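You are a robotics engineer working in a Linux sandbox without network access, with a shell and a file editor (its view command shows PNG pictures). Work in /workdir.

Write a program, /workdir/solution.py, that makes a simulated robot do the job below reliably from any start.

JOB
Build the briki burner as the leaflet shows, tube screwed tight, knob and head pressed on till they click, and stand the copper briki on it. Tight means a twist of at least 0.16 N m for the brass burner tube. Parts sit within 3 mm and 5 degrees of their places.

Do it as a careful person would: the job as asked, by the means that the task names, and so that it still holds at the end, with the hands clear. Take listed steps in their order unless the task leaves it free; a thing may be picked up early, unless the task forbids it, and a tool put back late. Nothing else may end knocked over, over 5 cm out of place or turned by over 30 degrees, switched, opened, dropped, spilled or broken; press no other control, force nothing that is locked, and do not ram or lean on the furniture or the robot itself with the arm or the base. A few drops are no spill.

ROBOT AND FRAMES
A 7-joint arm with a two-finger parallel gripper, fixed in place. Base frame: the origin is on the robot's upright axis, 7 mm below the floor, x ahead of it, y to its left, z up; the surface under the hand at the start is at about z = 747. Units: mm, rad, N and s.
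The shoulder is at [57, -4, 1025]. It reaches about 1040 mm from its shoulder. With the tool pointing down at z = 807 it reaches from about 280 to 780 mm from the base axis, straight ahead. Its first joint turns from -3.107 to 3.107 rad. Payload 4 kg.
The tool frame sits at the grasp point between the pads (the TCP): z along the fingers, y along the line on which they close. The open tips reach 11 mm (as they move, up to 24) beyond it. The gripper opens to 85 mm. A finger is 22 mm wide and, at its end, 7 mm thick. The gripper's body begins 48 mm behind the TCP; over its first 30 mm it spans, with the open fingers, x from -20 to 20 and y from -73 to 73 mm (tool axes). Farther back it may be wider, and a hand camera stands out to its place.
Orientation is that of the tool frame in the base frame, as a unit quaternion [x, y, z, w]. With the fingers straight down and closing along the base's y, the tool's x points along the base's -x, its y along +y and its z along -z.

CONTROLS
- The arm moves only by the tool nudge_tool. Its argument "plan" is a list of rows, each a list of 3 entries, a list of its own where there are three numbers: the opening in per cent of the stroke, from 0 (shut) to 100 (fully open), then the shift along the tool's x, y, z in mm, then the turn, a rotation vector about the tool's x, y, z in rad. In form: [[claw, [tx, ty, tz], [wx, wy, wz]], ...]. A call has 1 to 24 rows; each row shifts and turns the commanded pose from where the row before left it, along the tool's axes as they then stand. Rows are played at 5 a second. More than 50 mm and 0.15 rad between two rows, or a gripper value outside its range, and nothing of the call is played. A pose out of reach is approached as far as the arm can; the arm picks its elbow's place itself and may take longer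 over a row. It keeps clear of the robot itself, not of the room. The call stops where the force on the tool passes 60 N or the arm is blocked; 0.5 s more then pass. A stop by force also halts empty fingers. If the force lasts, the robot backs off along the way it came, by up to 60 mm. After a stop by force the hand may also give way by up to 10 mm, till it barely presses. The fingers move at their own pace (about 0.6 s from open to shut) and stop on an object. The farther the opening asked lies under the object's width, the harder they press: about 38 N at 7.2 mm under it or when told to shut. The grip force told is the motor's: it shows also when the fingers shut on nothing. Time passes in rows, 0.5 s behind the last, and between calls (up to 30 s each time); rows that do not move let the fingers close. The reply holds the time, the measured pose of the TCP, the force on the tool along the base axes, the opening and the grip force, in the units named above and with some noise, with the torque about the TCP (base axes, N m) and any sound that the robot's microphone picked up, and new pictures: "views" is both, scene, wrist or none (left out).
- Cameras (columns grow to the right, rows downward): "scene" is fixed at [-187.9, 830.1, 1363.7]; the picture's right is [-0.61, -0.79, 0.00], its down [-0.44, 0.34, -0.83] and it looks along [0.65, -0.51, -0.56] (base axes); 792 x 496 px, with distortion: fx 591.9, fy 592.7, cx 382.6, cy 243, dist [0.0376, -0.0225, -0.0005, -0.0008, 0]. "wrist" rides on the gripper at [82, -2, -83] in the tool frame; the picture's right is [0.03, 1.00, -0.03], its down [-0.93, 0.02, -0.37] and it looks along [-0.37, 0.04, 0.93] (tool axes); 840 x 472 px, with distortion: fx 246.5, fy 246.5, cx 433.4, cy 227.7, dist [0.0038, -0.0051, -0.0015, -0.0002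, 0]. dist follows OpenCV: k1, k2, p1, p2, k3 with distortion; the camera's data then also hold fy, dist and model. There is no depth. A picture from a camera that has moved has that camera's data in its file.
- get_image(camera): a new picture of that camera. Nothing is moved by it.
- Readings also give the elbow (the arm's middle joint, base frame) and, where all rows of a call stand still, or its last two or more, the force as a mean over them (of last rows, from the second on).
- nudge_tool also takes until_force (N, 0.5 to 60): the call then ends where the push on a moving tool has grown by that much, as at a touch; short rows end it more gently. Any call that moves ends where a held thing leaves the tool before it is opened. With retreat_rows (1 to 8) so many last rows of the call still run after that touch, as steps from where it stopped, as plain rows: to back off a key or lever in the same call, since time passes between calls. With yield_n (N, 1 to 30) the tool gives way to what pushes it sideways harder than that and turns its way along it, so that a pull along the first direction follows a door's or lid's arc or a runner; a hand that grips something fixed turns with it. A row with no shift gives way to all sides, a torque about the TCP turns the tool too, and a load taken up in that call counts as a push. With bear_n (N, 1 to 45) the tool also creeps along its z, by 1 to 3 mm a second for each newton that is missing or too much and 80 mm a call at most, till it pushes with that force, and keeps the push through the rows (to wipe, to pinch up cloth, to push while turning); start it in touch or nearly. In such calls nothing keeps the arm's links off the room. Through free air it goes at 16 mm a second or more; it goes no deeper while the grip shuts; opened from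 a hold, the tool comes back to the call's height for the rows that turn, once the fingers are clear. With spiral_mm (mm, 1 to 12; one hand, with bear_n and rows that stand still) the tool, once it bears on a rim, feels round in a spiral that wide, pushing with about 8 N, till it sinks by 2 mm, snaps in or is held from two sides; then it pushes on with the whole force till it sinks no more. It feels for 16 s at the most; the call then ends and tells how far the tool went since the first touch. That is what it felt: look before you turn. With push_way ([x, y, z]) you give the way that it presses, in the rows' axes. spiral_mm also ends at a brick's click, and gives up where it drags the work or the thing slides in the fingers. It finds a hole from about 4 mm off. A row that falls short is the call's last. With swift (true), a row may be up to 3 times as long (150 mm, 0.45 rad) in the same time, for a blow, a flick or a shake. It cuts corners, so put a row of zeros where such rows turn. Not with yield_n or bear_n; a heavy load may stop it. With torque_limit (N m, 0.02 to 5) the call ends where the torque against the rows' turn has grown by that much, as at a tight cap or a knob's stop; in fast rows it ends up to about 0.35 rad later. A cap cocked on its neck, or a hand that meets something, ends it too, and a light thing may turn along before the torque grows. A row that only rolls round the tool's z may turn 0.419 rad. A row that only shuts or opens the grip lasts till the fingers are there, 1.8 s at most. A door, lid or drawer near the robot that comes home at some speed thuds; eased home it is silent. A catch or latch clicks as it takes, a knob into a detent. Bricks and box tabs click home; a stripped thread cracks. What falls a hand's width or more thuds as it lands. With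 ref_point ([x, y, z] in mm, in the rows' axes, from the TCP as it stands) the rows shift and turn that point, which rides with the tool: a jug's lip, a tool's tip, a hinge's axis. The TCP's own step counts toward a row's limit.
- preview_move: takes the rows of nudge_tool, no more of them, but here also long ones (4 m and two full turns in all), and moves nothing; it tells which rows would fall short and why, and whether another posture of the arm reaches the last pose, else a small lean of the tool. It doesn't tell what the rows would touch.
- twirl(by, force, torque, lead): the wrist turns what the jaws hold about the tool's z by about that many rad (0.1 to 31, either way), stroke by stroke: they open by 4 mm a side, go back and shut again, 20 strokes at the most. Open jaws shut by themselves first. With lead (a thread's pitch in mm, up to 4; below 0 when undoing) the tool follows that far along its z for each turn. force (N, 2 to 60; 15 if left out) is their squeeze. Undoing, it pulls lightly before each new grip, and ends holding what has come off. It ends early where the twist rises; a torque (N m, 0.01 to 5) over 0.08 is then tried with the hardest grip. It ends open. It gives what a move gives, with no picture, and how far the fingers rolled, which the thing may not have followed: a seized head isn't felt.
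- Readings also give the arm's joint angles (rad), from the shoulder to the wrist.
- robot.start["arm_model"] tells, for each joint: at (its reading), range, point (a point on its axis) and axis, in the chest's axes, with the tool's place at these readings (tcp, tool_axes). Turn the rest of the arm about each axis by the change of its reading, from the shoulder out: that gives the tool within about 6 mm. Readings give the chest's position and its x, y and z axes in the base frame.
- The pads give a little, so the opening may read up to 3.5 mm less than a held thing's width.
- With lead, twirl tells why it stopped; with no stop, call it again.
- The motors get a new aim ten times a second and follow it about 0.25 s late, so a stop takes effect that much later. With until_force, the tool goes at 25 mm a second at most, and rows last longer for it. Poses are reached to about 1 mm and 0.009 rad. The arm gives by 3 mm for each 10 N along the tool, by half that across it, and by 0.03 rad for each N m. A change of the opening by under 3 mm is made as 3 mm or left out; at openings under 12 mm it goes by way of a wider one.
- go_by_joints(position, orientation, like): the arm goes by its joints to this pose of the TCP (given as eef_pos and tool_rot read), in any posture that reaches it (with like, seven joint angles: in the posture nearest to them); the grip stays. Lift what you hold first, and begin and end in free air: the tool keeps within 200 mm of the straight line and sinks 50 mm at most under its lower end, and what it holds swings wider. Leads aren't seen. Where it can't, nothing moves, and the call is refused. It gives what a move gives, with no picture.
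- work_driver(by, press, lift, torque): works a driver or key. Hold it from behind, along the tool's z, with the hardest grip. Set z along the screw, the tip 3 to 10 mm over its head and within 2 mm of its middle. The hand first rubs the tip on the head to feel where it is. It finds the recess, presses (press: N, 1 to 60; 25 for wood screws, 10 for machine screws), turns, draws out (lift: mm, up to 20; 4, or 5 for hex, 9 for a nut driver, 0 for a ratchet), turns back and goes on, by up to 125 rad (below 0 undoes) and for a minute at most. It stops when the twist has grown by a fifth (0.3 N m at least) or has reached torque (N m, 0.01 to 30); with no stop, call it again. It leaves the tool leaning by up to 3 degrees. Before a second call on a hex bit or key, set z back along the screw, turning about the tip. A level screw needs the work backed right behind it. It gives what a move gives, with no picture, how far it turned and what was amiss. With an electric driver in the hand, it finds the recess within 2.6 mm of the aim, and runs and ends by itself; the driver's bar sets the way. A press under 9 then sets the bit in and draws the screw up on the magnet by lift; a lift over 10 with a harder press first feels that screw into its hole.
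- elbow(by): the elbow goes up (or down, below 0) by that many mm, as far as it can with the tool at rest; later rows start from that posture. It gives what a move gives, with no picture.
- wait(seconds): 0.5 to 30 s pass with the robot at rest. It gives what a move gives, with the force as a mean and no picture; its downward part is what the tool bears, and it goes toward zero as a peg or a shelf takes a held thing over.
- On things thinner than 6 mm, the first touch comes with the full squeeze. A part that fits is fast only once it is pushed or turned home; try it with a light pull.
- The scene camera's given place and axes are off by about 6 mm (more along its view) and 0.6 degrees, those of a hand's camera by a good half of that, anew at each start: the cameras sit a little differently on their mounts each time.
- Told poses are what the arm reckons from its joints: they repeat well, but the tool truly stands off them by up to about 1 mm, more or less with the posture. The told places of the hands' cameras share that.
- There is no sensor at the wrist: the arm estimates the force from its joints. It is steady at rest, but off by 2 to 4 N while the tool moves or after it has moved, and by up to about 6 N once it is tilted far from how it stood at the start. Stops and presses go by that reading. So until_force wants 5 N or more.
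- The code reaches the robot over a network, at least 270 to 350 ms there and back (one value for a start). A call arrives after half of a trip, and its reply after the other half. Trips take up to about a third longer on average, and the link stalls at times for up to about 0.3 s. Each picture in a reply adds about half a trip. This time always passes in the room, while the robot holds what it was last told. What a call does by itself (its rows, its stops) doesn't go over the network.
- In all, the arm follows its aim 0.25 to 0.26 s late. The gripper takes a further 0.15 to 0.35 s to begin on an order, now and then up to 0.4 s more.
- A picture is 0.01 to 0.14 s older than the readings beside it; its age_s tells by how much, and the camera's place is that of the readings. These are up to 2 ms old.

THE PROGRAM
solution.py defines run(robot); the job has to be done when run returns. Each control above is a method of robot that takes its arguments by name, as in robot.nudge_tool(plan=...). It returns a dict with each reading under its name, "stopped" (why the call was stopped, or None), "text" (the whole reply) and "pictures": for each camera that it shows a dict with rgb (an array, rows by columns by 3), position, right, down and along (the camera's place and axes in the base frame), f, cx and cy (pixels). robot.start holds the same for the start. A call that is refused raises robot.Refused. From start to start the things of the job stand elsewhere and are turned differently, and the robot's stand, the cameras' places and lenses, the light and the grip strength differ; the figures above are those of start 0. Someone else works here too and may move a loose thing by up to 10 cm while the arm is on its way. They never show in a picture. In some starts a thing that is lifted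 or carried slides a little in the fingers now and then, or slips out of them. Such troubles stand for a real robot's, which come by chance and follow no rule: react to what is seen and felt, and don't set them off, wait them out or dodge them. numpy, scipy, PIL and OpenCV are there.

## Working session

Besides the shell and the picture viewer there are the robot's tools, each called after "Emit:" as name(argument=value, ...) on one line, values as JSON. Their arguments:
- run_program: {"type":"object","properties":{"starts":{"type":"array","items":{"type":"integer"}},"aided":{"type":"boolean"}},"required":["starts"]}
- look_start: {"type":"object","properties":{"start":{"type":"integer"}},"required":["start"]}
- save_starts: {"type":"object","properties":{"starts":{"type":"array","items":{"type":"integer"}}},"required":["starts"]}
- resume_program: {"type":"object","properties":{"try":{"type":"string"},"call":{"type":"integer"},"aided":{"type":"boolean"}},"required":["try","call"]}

Start 0 reads:
time: 0.0
eef_pos: [456.1, 56.5, 1088.4]
tool_rot: [0.001, 1.0, 0.0, 0.0]
force: [0.0, 0.0, 0.0]
wrist_torque: [0.0, 0.0, 0.0]
grip_width: 85.2
grip_force: 0.1
joint angles: [-0.595, 0.38, -1.077, 1.457, 0.333, 1.501, 2.667]
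elbow: [180.1, -92.0, 1418.2]
chest position: [0.1, 0.2, 1025.0]
chest axes: [[1.0, -0.0004, 0.0], [0.0004, 1.0, 0.0], [0.0, 0.0, 1.0]]
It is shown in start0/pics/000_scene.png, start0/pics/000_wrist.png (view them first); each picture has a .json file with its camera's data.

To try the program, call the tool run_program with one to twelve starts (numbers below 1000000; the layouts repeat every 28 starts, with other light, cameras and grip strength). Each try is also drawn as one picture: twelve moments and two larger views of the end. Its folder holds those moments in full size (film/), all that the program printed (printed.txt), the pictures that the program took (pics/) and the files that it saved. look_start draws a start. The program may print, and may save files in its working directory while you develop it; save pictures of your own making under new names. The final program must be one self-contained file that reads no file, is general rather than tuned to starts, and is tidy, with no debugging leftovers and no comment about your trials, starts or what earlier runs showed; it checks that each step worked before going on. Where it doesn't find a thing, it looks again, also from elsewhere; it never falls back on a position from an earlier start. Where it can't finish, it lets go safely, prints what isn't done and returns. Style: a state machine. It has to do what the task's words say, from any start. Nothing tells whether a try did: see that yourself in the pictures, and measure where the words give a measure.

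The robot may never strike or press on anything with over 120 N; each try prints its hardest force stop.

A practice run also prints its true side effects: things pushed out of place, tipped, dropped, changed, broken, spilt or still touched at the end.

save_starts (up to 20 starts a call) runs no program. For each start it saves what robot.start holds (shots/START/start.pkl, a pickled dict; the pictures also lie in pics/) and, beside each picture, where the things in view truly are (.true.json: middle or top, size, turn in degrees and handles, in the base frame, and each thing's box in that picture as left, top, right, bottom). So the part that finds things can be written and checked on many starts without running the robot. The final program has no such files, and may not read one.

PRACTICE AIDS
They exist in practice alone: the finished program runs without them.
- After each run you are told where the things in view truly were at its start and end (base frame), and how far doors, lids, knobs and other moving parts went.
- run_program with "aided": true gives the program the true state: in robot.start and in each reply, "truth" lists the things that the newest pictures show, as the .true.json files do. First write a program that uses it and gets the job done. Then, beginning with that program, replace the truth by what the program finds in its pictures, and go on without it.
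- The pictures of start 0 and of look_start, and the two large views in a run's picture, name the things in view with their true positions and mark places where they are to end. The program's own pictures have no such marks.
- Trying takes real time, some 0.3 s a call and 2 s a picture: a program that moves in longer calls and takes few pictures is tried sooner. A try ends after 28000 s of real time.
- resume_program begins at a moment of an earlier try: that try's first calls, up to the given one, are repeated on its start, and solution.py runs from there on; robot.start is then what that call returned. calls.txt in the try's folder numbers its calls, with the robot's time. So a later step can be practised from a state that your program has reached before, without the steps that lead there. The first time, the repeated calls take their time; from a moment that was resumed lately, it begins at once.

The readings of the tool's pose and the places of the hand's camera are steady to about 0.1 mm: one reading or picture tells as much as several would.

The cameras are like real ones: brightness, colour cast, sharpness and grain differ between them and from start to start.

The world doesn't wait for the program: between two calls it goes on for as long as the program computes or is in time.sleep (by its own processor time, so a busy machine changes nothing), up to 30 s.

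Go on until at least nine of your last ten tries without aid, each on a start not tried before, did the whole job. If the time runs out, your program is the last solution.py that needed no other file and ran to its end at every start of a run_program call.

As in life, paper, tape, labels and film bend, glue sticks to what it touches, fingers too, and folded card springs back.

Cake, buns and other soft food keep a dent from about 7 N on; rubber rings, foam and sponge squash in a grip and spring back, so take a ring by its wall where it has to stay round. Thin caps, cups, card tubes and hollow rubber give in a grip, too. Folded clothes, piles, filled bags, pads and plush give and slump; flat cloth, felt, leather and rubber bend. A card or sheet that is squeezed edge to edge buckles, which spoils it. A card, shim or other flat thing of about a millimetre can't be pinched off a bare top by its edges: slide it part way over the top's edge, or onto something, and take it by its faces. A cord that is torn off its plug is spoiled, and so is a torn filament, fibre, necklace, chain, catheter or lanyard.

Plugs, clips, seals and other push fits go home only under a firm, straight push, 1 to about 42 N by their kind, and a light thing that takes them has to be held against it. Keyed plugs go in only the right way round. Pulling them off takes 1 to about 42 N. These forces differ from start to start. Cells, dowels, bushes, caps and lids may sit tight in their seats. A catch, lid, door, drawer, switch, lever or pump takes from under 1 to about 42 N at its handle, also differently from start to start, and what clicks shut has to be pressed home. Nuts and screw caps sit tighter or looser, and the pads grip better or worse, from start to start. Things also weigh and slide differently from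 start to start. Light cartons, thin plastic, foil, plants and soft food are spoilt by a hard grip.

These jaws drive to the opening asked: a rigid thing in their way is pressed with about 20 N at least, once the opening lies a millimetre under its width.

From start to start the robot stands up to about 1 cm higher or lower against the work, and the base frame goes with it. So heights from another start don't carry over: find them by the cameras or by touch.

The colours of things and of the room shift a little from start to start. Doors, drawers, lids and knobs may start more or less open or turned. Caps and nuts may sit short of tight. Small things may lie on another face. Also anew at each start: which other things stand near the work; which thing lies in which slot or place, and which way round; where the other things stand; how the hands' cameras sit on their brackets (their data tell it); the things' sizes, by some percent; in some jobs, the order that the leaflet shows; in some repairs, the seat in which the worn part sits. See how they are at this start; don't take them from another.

View /workdir/start0/pics/000_scene.png

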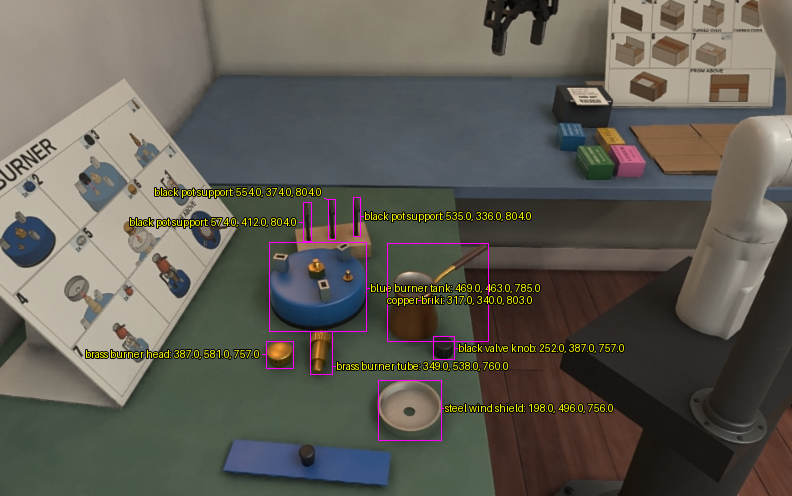

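View /workdir/start0/pics/000_wrist.png

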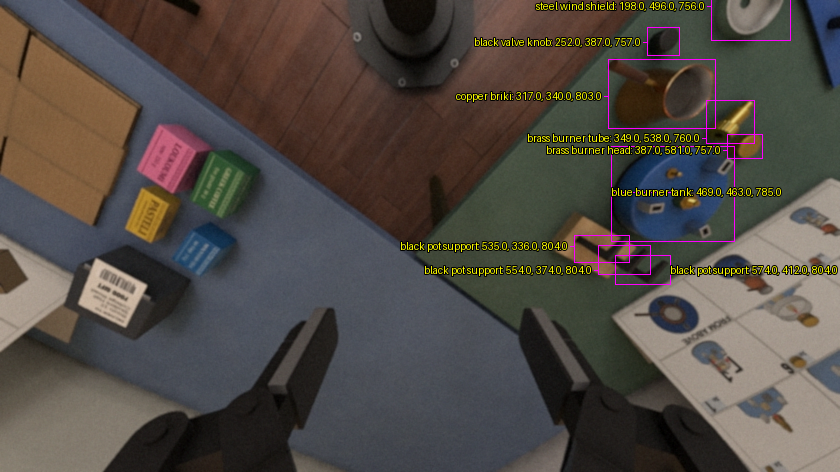

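```bash
cd /workdir; ls -laR . | head -50; cat start0/pics/*.json; nproc; free -g; python3 -c "import cv2,scipy,numpy;print(cv2.__version__,scipy.__version__,numpy.__version__)"; pip list 2>/dev/null
```

```text
.:
total 16
drwxr-xr-x  4 agent agent 4096 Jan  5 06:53 .
drwxr-xr-x 22 root  root  4096 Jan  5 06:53 ..
drwxr-xr-x  2 agent agent 4096 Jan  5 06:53 pics
drwxr-xr-x  3 agent agent 4096 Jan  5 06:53 start0

./pics:
total 8
drwxr-xr-x 2 agent agent 4096 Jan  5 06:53 .
drwxr-xr-x 4 agent agent 4096 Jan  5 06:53 ..

./start0:
total 12
drwxr-xr-x 3 agent agent 4096 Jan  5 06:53 .
drwxr-xr-x 4 agent agent 4096 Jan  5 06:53 ..
drwxr-xr-x 2 agent agent 4096 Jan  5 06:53 pics

./start0/pics:
total 988
drwxr-xr-x 2 agent agent   4096 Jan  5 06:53 .
drwxr-xr-x 3 agent agent   4096 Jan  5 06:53 ..
-rw-r--r-- 1 agent agent    278 Jan  1  1970 000_scene.json
-rw-r--r-- 1 agent agent 441981 Jan  1  1970 000_scene.png
-rw-r--r-- 1 agent agent    274 Jan  1  1970 000_wrist.json
-rw-r--r-- 1 agent agent 552033 Jan  1  1970 000_wrist.png
{"position": [-187.9, 830.1, 1363.7], "right": [-0.6128, -0.7902, 0.0], "down": [-0.4444, 0.3446, -0.8269], "along": [0.6534, -0.5067, -0.5624], "f": 591.9, "cx": 382.6, "cy": 243.0, "fy": 592.7, "dist": [0.0376, -0.0225, -0.0005, -0.0008, 0], "model": "radial", "age_s": 0.026}{"position": [373.9, 54.1, 1170.3], "right": [-0.0307, 0.9992, 0.0257], "down": [0.9281, 0.019, 0.3721], "along": [0.3712, 0.0352, -0.9279], "f": 246.5, "cx": 433.4, "cy": 227.7, "fy": 246.5, "dist": [0.0038, -0.0051, -0.0015, -0.0002, 0], "model": "radial", "age_s": 0.023}2
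               total        used        free      shared  buff/cache   available
Mem:               3           0           3           0           0           3
Swap:              0           0           0
4.12.0 1.16.1 2.3.5
```

Emit:
save_starts(starts=[0,1,2,3,4,5,6,7,8,9,10,11,12,13,14,15,16,17,18,19])

```text
shots/0: start.pkl, pics/000_scene.true.json, pics/000_wrist.true.json
shots/1: start.pkl, pics/000_scene.true.json, pics/000_wrist.true.json
shots/2: start.pkl, pics/000_scene.true.json, pics/000_wrist.true.json
shots/3: start.pkl, pics/000_scene.true.json, pics/000_wrist.true.json
shots/4: start.pkl, pics/000_scene.true.json, pics/000_wrist.true.json
shots/5: start.pkl, pics/000_scene.true.json, pics/000_wrist.true.json
shots/6: start.pkl, pics/000_scene.true.json, pics/000_wrist.true.json
shots/7: start.pkl, pics/000_scene.true.json, pics/000_wrist.true.json
shots/8: start.pkl, pics/000_scene.true.json, pics/000_wrist.true.json
shots/9: start.pkl, pics/000_scene.true.json, pics/000_wrist.true.json
shots/10: start.pkl, pics/000_scene.true.json, pics/000_wrist.true.json
shots/11: start.pkl, pics/000_scene.true.json, pics/000_wrist.true.json
shots/12: start.pkl, pics/000_scene.true.json, pics/000_wrist.true.json
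shots/13: start.pkl, pics/000_scene.true.json, pics/000_wrist.true.json
shots/14: start.pkl, pics/000_scene.true.json, pics/000_wrist.true.json
shots/15: start.pkl, pics/000_scene.true.json, pics/000_wrist.true.json
shots/16: start.pkl, pics/000_scene.true.json, pics/000_wrist.true.json
shots/17: start.pkl, pics/000_scene.true.json, pics/000_wrist.true.json
shots/18: start.pkl, pics/000_scene.true.json, pics/000_wrist.true.json
shots/19: start.pkl, pics/000_scene.true.json, pics/000_wrist.true.json
```

Emit:
save_starts(starts=[20,21,22,23,24,25,26,27])

```text
shots/20: start.pkl, pics/000_scene.true.json, pics/000_wrist.true.json
shots/21: start.pkl, pics/000_scene.true.json, pics/000_wrist.true.json
shots/22: start.pkl, pics/000_scene.true.json, pics/000_wrist.true.json
shots/23: start.pkl, pics/000_scene.true.json, pics/000_wrist.true.json
shots/24: start.pkl, pics/000_scene.true.json, pics/000_wrist.true.json
shots/25: start.pkl, pics/000_scene.true.json, pics/000_wrist.true.json
shots/26: start.pkl, pics/000_scene.true.json, pics/000_wrist.true.json
shots/27: start.pkl, pics/000_scene.true.json, pics/000_wrist.true.json
```

Emit:
look_start(start=1)

```text
time: 0.0
eef_pos: [541.3, 45.6, 1000.4]
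tool_rot: [0.0, 1.0, 0.0, 0.0]
force: [0.0, 0.0, 0.0]
wrist_torque: [0.0, 0.0, 0.0]
grip_width: 85.2
grip_force: 0.1
joint angles: [-0.438, 0.621, -0.935, 1.398, 0.499, 1.368, 2.637]
elbow: [274.2, -109.0, 1369.9]
chest position: [0.0, 0.0, 1024.6]
chest axes: [[1.0, 0.0003, 0.0], [-0.0003, 1.0, 0.0], [0.0, 0.0, 1.0]]
pictures: runs/003_start1/pics/000_scene.png, runs/003_start1/pics/000_wrist.png
```

View /workdir/runs/003_start1/pics/000_scene.png

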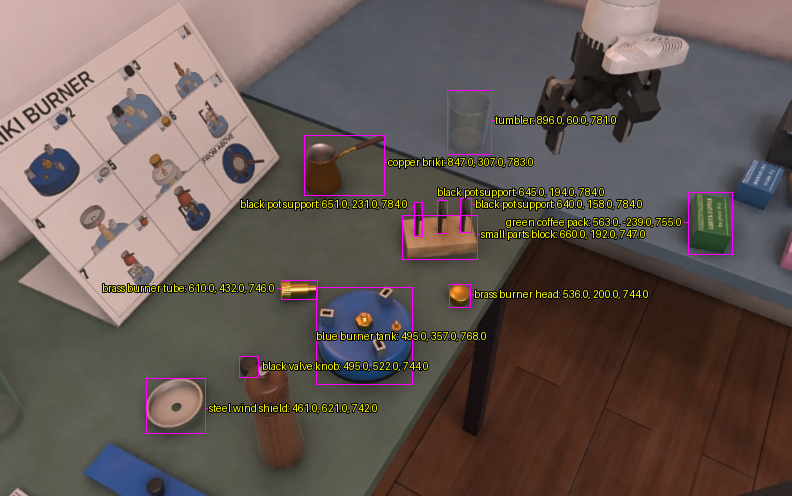

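```bash
cd /workdir; mkdir -p tmp; cat > tmp/mont.py <<'E'
import cv2,numpy as np,sys
def mont(files,out,cols=2,scale=1.0):
    ims=[cv2.imread(f) if isinstance(f,str) else f for f in files]
    h=max(i.shape[0] for i in ims);w=max(i.shape[1] for i in ims)
    rows=(len(ims)+cols-1)//cols
    M=np.zeros((rows*h,cols*w,3),np.uint8)
    for k,i in enumerate(ims):
        M[k//cols*h:k//cols*h+i.shape[0],k%cols*w:k%cols*w+i.shape[1]]=i
    if scale!=1: M=cv2.resize(M,None,fx=scale,fy=scale,interpolation=cv2.INTER_AREA if scale<1 else cv2.INTER_CUBIC)
    cv2.imwrite(out,M)
E
cd tmp; python3 -c "
from mont import *
for k in range(5):
    mont(['../shots/%d/pics/000_scene.png'%i for i in range(k*6,min(28,k*6+6))],'m%d.jpg'%k,2)
"; cd ..; python3 -c "
import json,pickle,numpy as np
for i in range(28):
    d=json.load(open(f'shots/{i}/pics/000_scene.true.json'))['things']
    s=pickle.load(open(f'shots/{i}/start.pkl','rb'))
    print(i,s['eef_pos'],s['pictures']['scene']['position'],s['pictures']['scene']['f'],s['pictures']['wrist']['f'])
    print('   ','; '.join('%s %d,%d,%d y%d t%d'%(t['name'].split()[-1],*t['centre'],t['yaw'],t['tilt'])+(' s%d'%t['size'][0] if 'tank' in t['name'] else '') for t in d))
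"
```

```text
0 [456.1, 56.5, 1088.4] [-187.9  830.1 1363.7] 591.9 246.5
    tank 469,463,785 y-52 t0 s153; shield 198,496,756 y-61 t0; support 535,336,804 y-27 t3; support 554,374,804 y-27 t3; support 574,412,804 y-27 t3; briki 317,340,803 y-100 t0; knob 252,387,757 y-21 t0; tube 349,538,760 y141 t98; head 387,581,757 y62 t0
1 [541.3, 45.6, 1000.4] [ -53.5  466.8 1514.7] 665.6 248.0
    tank 495,357,768 y-21 t0 s132; shield 461,621,742 y-132 t0; support 640,158,784 y-9 t3; support 645,194,784 y-9 t3; support 651,231,784 y-9 t3; briki 847,307,783 y-98 t0; knob 495,522,744 y-3 t0; tube 610,432,746 y-96 t98; head 536,200,744 y-139 t0; block 660,192,747 y-9 t0; pack 563,-239,755 y-32 t0; tumbler 896,60,781 y-106 t0
2 [271.1, 371.8, 1025.3] [ 878.8 -494.9 1743. ] 706.6 291.8
    tank 579,355,775 y-37 t0 s136; shield 407,479,748 y59 t0; support 554,181,791 y-59 t3; support 587,201,791 y-59 t3; support 620,220,791 y-59 t3; briki 730,119,790 y-145 t0; knob 671,412,750 y73 t0; tube 479,280,752 y-141 t98; head 537,74,750 y-81 t0; tumbler 350,334,786 y144 t0; nut 191,541,750 y-85 t0; lid 371,574,755 y40 t0; sieve 324,629,752 y40 t0; trough 270,678,762 y40 t0; nut 86,661,750 y-93 t0
3 [319.0, 338.3, 1010.4] [ 639.4 -295.7 1549. ] 641.0 225.2
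    tank 398,256,784 y22 t0 s144; shield 571,392,756 y168 t0; support 698,164,802 y161 t3; support 684,125,802 y161 t3; support 671,87,802 y161 t3; briki 541,177,801 y36 t0; knob 345,464,757 y1 t0; tube 310,404,760 y-147 t98; head 532,530,757 y67 t0; lid 309,600,763 y52 t0; nut 107,568,756 y-100 t0; sieve 257,672,758 y43 t0
4 [305.5, 343.8, 1052.6] [-608.1  938.1 2034. ] 672.3 232.0
    tank 468,478,780 y-119 t0 s135; shield 381,600,754 y-56 t0; support 644,242,796 y-101 t3; support 681,234,796 y-101 t3; support 719,227,796 y-101 t3; briki 550,361,795 y-148 t0; knob 223,525,755 y-85 t0; tube 456,272,758 y158 t98; head 366,406,755 y64 t0; lid 219,621,761 y51 t0
5 [466.0, -201.6, 1018.5] [ 882.  -203.4 1585.1] 625.5 298.9
    tank 539,345,771 y147 t0 s141; shield 348,359,743 y171 t0; support 541,155,788 y-46 t3; support 570,182,788 y-46 t3; support 598,210,788 y-46 t3; briki 759,150,787 y-73 t0; knob 504,78,745 y75 t0; tube 503,214,748 y65 t98; head 437,164,745 y84 t0; pack 529,-452,754 y-30 t0
6 [158.2, 431.2, 1076.8] [ 854.2 -247.3 1453.7] 610.4 265.0
    tank 609,334,767 y118 t0 s146; shield 413,478,739 y-58 t0; support 607,138,785 y-40 t3; support 634,169,785 y-40 t3; support 660,201,785 y-40 t3; briki 790,242,784 y-49 t0; knob 369,384,740 y87 t0; tube 707,445,743 y130 t98; head 509,203,740 y179 t0; nut 135,519,739 y-77 t0; nut 78,565,739 y13 t0; trough 210,684,755 y48 t0; lid 344,599,745 y53 t0; sieve 282,646,742 y48 t0; nozzle 21,694,761 y-42 t0; nozzle -3,715,761 y-42 t0
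7 [257.5, 381.0, 1089.0] [ 596.7 -233.4 1560.2] 586.1 239.2
    tank 442,230,768 y152 t0 s146; shield 381,528,740 y61 t0; support 647,271,786 y-103 t3; support 687,261,786 y-103 t3; support 727,252,786 y-103 t3; briki 584,60,785 y-177 t0; knob 492,485,742 y-62 t0; tube 562,339,745 y-50 t98; head 279,339,742 y5 t0; lid 319,591,747 y40 t0; sieve 272,646,742 y40 t0
8 [46.8, 446.1, 1028.7] [ 491.6 -443.9 1858.5] 665.6 260.4
    tank 424,516,768 y77 t0 s136; shield 313,265,742 y-113 t0; support 413,165,785 y-39 t3; support 438,195,785 y-39 t3; support 462,225,785 y-39 t3; briki 662,308,784 y10 t0; knob 548,375,743 y130 t0; tube 305,426,746 y47 t98; head 357,332,743 y32 t0; nut 21,533,743 y-48 t0; nut -13,586,743 y-54 t0; sieve 199,627,744 y59 t0; trough 135,702,759 y47 t0; nozzle -63,710,765 y-43 t0; lid 267,602,749 y59 t0; nozzle -87,733,765 y-43 t0
9 [459.8, 10.3, 1048.4] [-448.7  293.6 1654.9] 665.6 244.1
    tank 470,186,783 y122 t0 s134; shield 290,342,757 y-96 t0; support 610,145,799 y-54 t3; support 641,167,799 y-54 t3; support 672,189,799 y-54 t3; briki 790,78,798 y37 t0; knob 354,430,758 y-11 t0; tube 601,328,761 y128 t98; head 486,372,758 y-143 t0; block 650,155,761 y-54 t0
10 [464.0, 282.8, 1029.8] [ 753.4 -205.6 1435.9] 672.3 244.2
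    tank 493,406,775 y-40 t0 s134; shield 297,568,749 y-51 t0; support 506,223,792 y-35 t3; support 527,254,792 y-35 t3; support 549,285,792 y-35 t3; briki 689,336,791 y167 t0; knob 603,444,751 y58 t0; tube 407,331,753 y-154 t98; head 296,334,751 y8 t0; block 540,245,754 y-35 t0
11 [543.2, -27.7, 1006.0] [ 948.4 -471.1 1829.7] 665.6 267.5
    tank 643,294,768 y-53 t0 s141; shield 524,490,741 y-157 t0; support 622,28,785 y-77 t3; support 661,37,785 y-77 t3; support 700,46,785 y-77 t3; briki 793,89,784 y132 t0; knob 549,234,742 y22 t0; tube 836,218,745 y134 t98; head 574,181,742 y-44 t0; block 665,21,746 y-77 t0
12 [240.4, 391.6, 1026.1] [ 873.9 -187.4 1538.7] 600.9 275.0
    tank 563,319,769 y47 t0 s139; shield 455,488,742 y5 t0; support 727,218,786 y-133 t3; support 755,191,786 y-133 t3; support 784,164,786 y-133 t3; briki 641,97,785 y22 t0; knob 460,390,744 y-66 t0; tube 247,453,746 y-62 t98; head 362,426,744 y-13 t0; nut 91,566,743 y-50 t0; lid 361,595,749 y43 t0; sieve 303,650,745 y39 t0; nut 49,602,743 y-29 t0; trough 237,700,758 y42 t0
13 [374.8, 266.3, 1008.9] [ 497.  -353.6 1476.9] 672.3 265.3
    tank 463,256,768 y-79 t0 s146; shield 638,350,740 y-30 t0; support 749,160,786 y-99 t3; support 789,153,786 y-99 t3; support 830,146,786 y-99 t3; briki 588,144,785 y-145 t0; knob 484,429,741 y-111 t0; tube 298,441,744 y156 t98; head 558,473,741 y89 t0; nut 161,543,740 y-77 t0; lid 378,626,746 y35 t0
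14 [488.2, -3.2, 1096.2] [-186.6  517.9 1506.2] 597.3 374.6
    tank 403,376,773 y90 t0 s135; shield 423,553,747 y-71 t0; support 755,244,790 y88 t3; support 717,246,790 y88 t3; support 679,247,790 y88 t3; briki 613,340,789 y-140 t0; knob 260,409,748 y-45 t0; tube 471,229,751 y-105 t98; head 366,228,748 y-103 t0
15 [459.3, -19.2, 1042.2] [  75.9  791.8 1524.7] 594.6 206.4
    tank 517,441,769 y98 t0 s145; shield 442,584,741 y-141 t0; support 559,150,787 y-25 t3; support 576,187,787 y-25 t3; support 593,224,787 y-25 t3; briki 720,296,786 y55 t0; knob 413,296,743 y156 t0; tube 356,464,745 y30 t98; head 621,327,743 y-150 t0; block 591,180,746 y-25 t0; pack 508,-330,776 y74 t90
16 [88.4, 450.7, 1041.9] [ 840.5 -192.2 1483. ] 647.9 230.2
    tank 532,347,770 y8 t0 s140; shield 496,624,743 y24 t0; support 609,157,788 y-18 t3; support 621,195,788 y-18 t3; support 633,232,788 y-18 t3; briki 670,446,787 y126 t0; knob 399,624,745 y-143 t0; tube 453,553,747 y86 t98; head 355,430,745 y120 t0; nut 119,557,744 y-49 t0; nut 33,644,744 y-7 t0; lid 303,597,750 y54 t0; nozzle 20,734,766 y-40 t0; nozzle -4,755,766 y-40 t0; trough 223,730,759 y49 t0; sieve 285,689,746 y49 t0
17 [157.1, 431.9, 1078.5] [ 799.4 -307.5 1473.9] 679.0 213.0
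    tank 557,324,783 y-48 t0 s146; shield 366,391,755 y-169 t0; support 672,135,801 y-32 t3; support 693,170,801 y-32 t3; support 715,205,801 y-32 t3; briki 809,285,800 y-19 t0; knob 558,561,757 y148 t0; tube 461,477,760 y-44 t98; head 533,179,757 y-109 t0; nut 158,590,755 y-57 t0; nut 108,602,755 y-31 t0; nozzle 88,724,778 y-45 t0; lid 387,584,762 y38 t0; trough 289,708,772 y45 t0; nozzle 65,747,778 y-45 t0; sieve 348,664,758 y45 t0
18 [451.9, 84.3, 1106.7] [-320.7  802.7 1807.3] 692.7 274.6
    tank 483,468,775 y143 t0 s153; shield 366,320,745 y-164 t0; support 424,225,794 y-36 t3; support 449,260,794 y-36 t3; support 475,295,794 y-36 t3; briki 611,335,793 y-12 t0; knob 349,550,747 y4 t0; tube 307,424,750 y-100 t98; head 227,491,747 y164 t0; block 463,250,751 y-36 t0
19 [528.0, 129.0, 1078.1] [-488.3  770.9 1597.6] 685.8 229.5
    tank 422,443,776 y-85 t0 s140; shield 418,766,749 y93 t0; support 548,335,793 y-76 t3; support 586,345,793 y-76 t3; support 624,355,793 y-76 t3; briki 604,516,792 y-52 t0; knob 270,516,750 y77 t0; tube 500,617,753 y49 t98; head 348,568,750 y-175 t0; block 590,330,754 y-76 t0; pack 561,-142,760 y-48 t0
20 [86.4, 454.4, 1074.4] [ 565.2 -411.8 1359.4] 665.6 201.2
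    tank 562,449,772 y-68 t0 s150; shield 432,557,743 y59 t0; support 494,170,790 y-34 t3; support 518,205,790 y-34 t3; support 542,240,790 y-34 t3; briki 724,313,789 y-31 t0; knob 499,315,744 y-101 t0; tube 368,678,747 y71 t98; head 292,348,744 y-83 t0; mill 276,496,824 y-173 t0; nut 70,550,743 y-41 t0; nut -11,585,743 y-72 t0; lid 251,644,749 y48 t0; trough 110,729,758 y52 t0; sieve 188,699,744 y55 t0; nozzle -96,722,764 y-61 t0
21 [85.2, 451.5, 1038.4] [ 415.2 -256.3 1532.6] 692.7 270.0
    tank 542,403,771 y61 t0 s152; shield 431,263,742 y116 t0; support 445,160,790 y-46 t3; support 475,190,790 y-46 t3; support 506,219,790 y-46 t3; briki 665,254,788 y113 t0; knob 349,368,743 y-22 t0; tube 330,542,746 y-39 t98; head 427,558,743 y134 t0; tumbler 200,500,779 y0 t0; nut 45,674,743 y-73 t0; nut 13,719,743 y-81 t0; sieve 240,717,743 y45 t0; trough 191,776,755 y41 t0; lid 347,657,748 y17 t0
22 [451.1, -88.5, 1102.6] [ 819.8 -338.2 1518.3] 699.6 221.0
    tank 459,175,780 y-154 t0 s150; shield 524,431,751 y82 t0; support 605,46,798 y-46 t3; support 635,75,798 y-46 t3; support 666,105,798 y-46 t3; briki 735,179,797 y139 t0; knob 656,280,752 y125 t0; tube 525,308,755 y-62 t98; head 537,19,752 y46 t0; block 647,63,756 y-46 t0
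23 [446.9, 107.8, 1111.7] [-118.4  446.6 1563.6] 528.9 256.7
    tank 555,347,780 y60 t0 s153; shield 272,463,750 y137 t0; support 721,243,799 y-174 t3; support 726,201,799 y-174 t3; support 730,158,799 y-174 t3; briki 566,152,798 y54 t0; knob 393,347,752 y-44 t0; tube 381,528,755 y92 t98; head 334,374,752 y-34 t0
24 [515.2, -172.4, 1042.5] [ -22.7  337.9 1598.7] 583.1 263.3
    tank 556,372,775 y40 t0 s146; shield 434,188,747 y-64 t0; support 748,183,793 y47 t3; support 718,211,793 y47 t3; support 688,239,793 y47 t3; briki 616,96,792 y22 t0; knob 540,134,748 y-133 t0; tube 380,464,751 y40 t98; head 295,290,748 y-78 t0; mill 696,2,828 y94 t0; pack 583,-419,758 y-78 t0
25 [327.4, 316.7, 1009.7] [-119.7  602.8 1500.7] 495.1 236.4
    tank 522,475,781 y105 t0 s140; shield 192,486,754 y144 t0; support 719,279,798 y42 t3; support 692,308,798 y42 t3; support 666,337,798 y42 t3; briki 520,199,797 y-123 t0; knob 413,341,755 y21 t0; tube 323,404,758 y160 t98; head 311,555,755 y-38 t0; lid 235,665,761 y52 t0
26 [361.8, 283.6, 1018.6] [ 617.6 -287.5 1594. ] 665.6 339.5
    tank 381,321,783 y-166 t0 s147; shield 321,540,755 y-143 t0; support 527,177,801 y-59 t3; support 563,198,801 y-59 t3; support 598,219,801 y-59 t3; briki 763,189,800 y-32 t0; knob 271,432,757 y-86 t0; tube 463,438,759 y-98 t98; head 509,501,757 y44 t0; block 571,184,760 y-59 t0; lid 259,611,762 y45 t0
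27 [450.5, 90.9, 1080.1] [-170.5  798.7 1356.6] 621.4 259.4
    tank 424,436,775 y-27 t0 s134; shield 365,594,749 y-33 t0; support 703,321,791 y48 t3; support 675,347,791 y48 t3; support 647,372,791 y48 t3; briki 548,296,791 y58 t0; knob 188,444,750 y-123 t0; tube 228,497,753 y-157 t98; head 284,291,750 y-25 t0; mill 375,237,831 y164 t0
```

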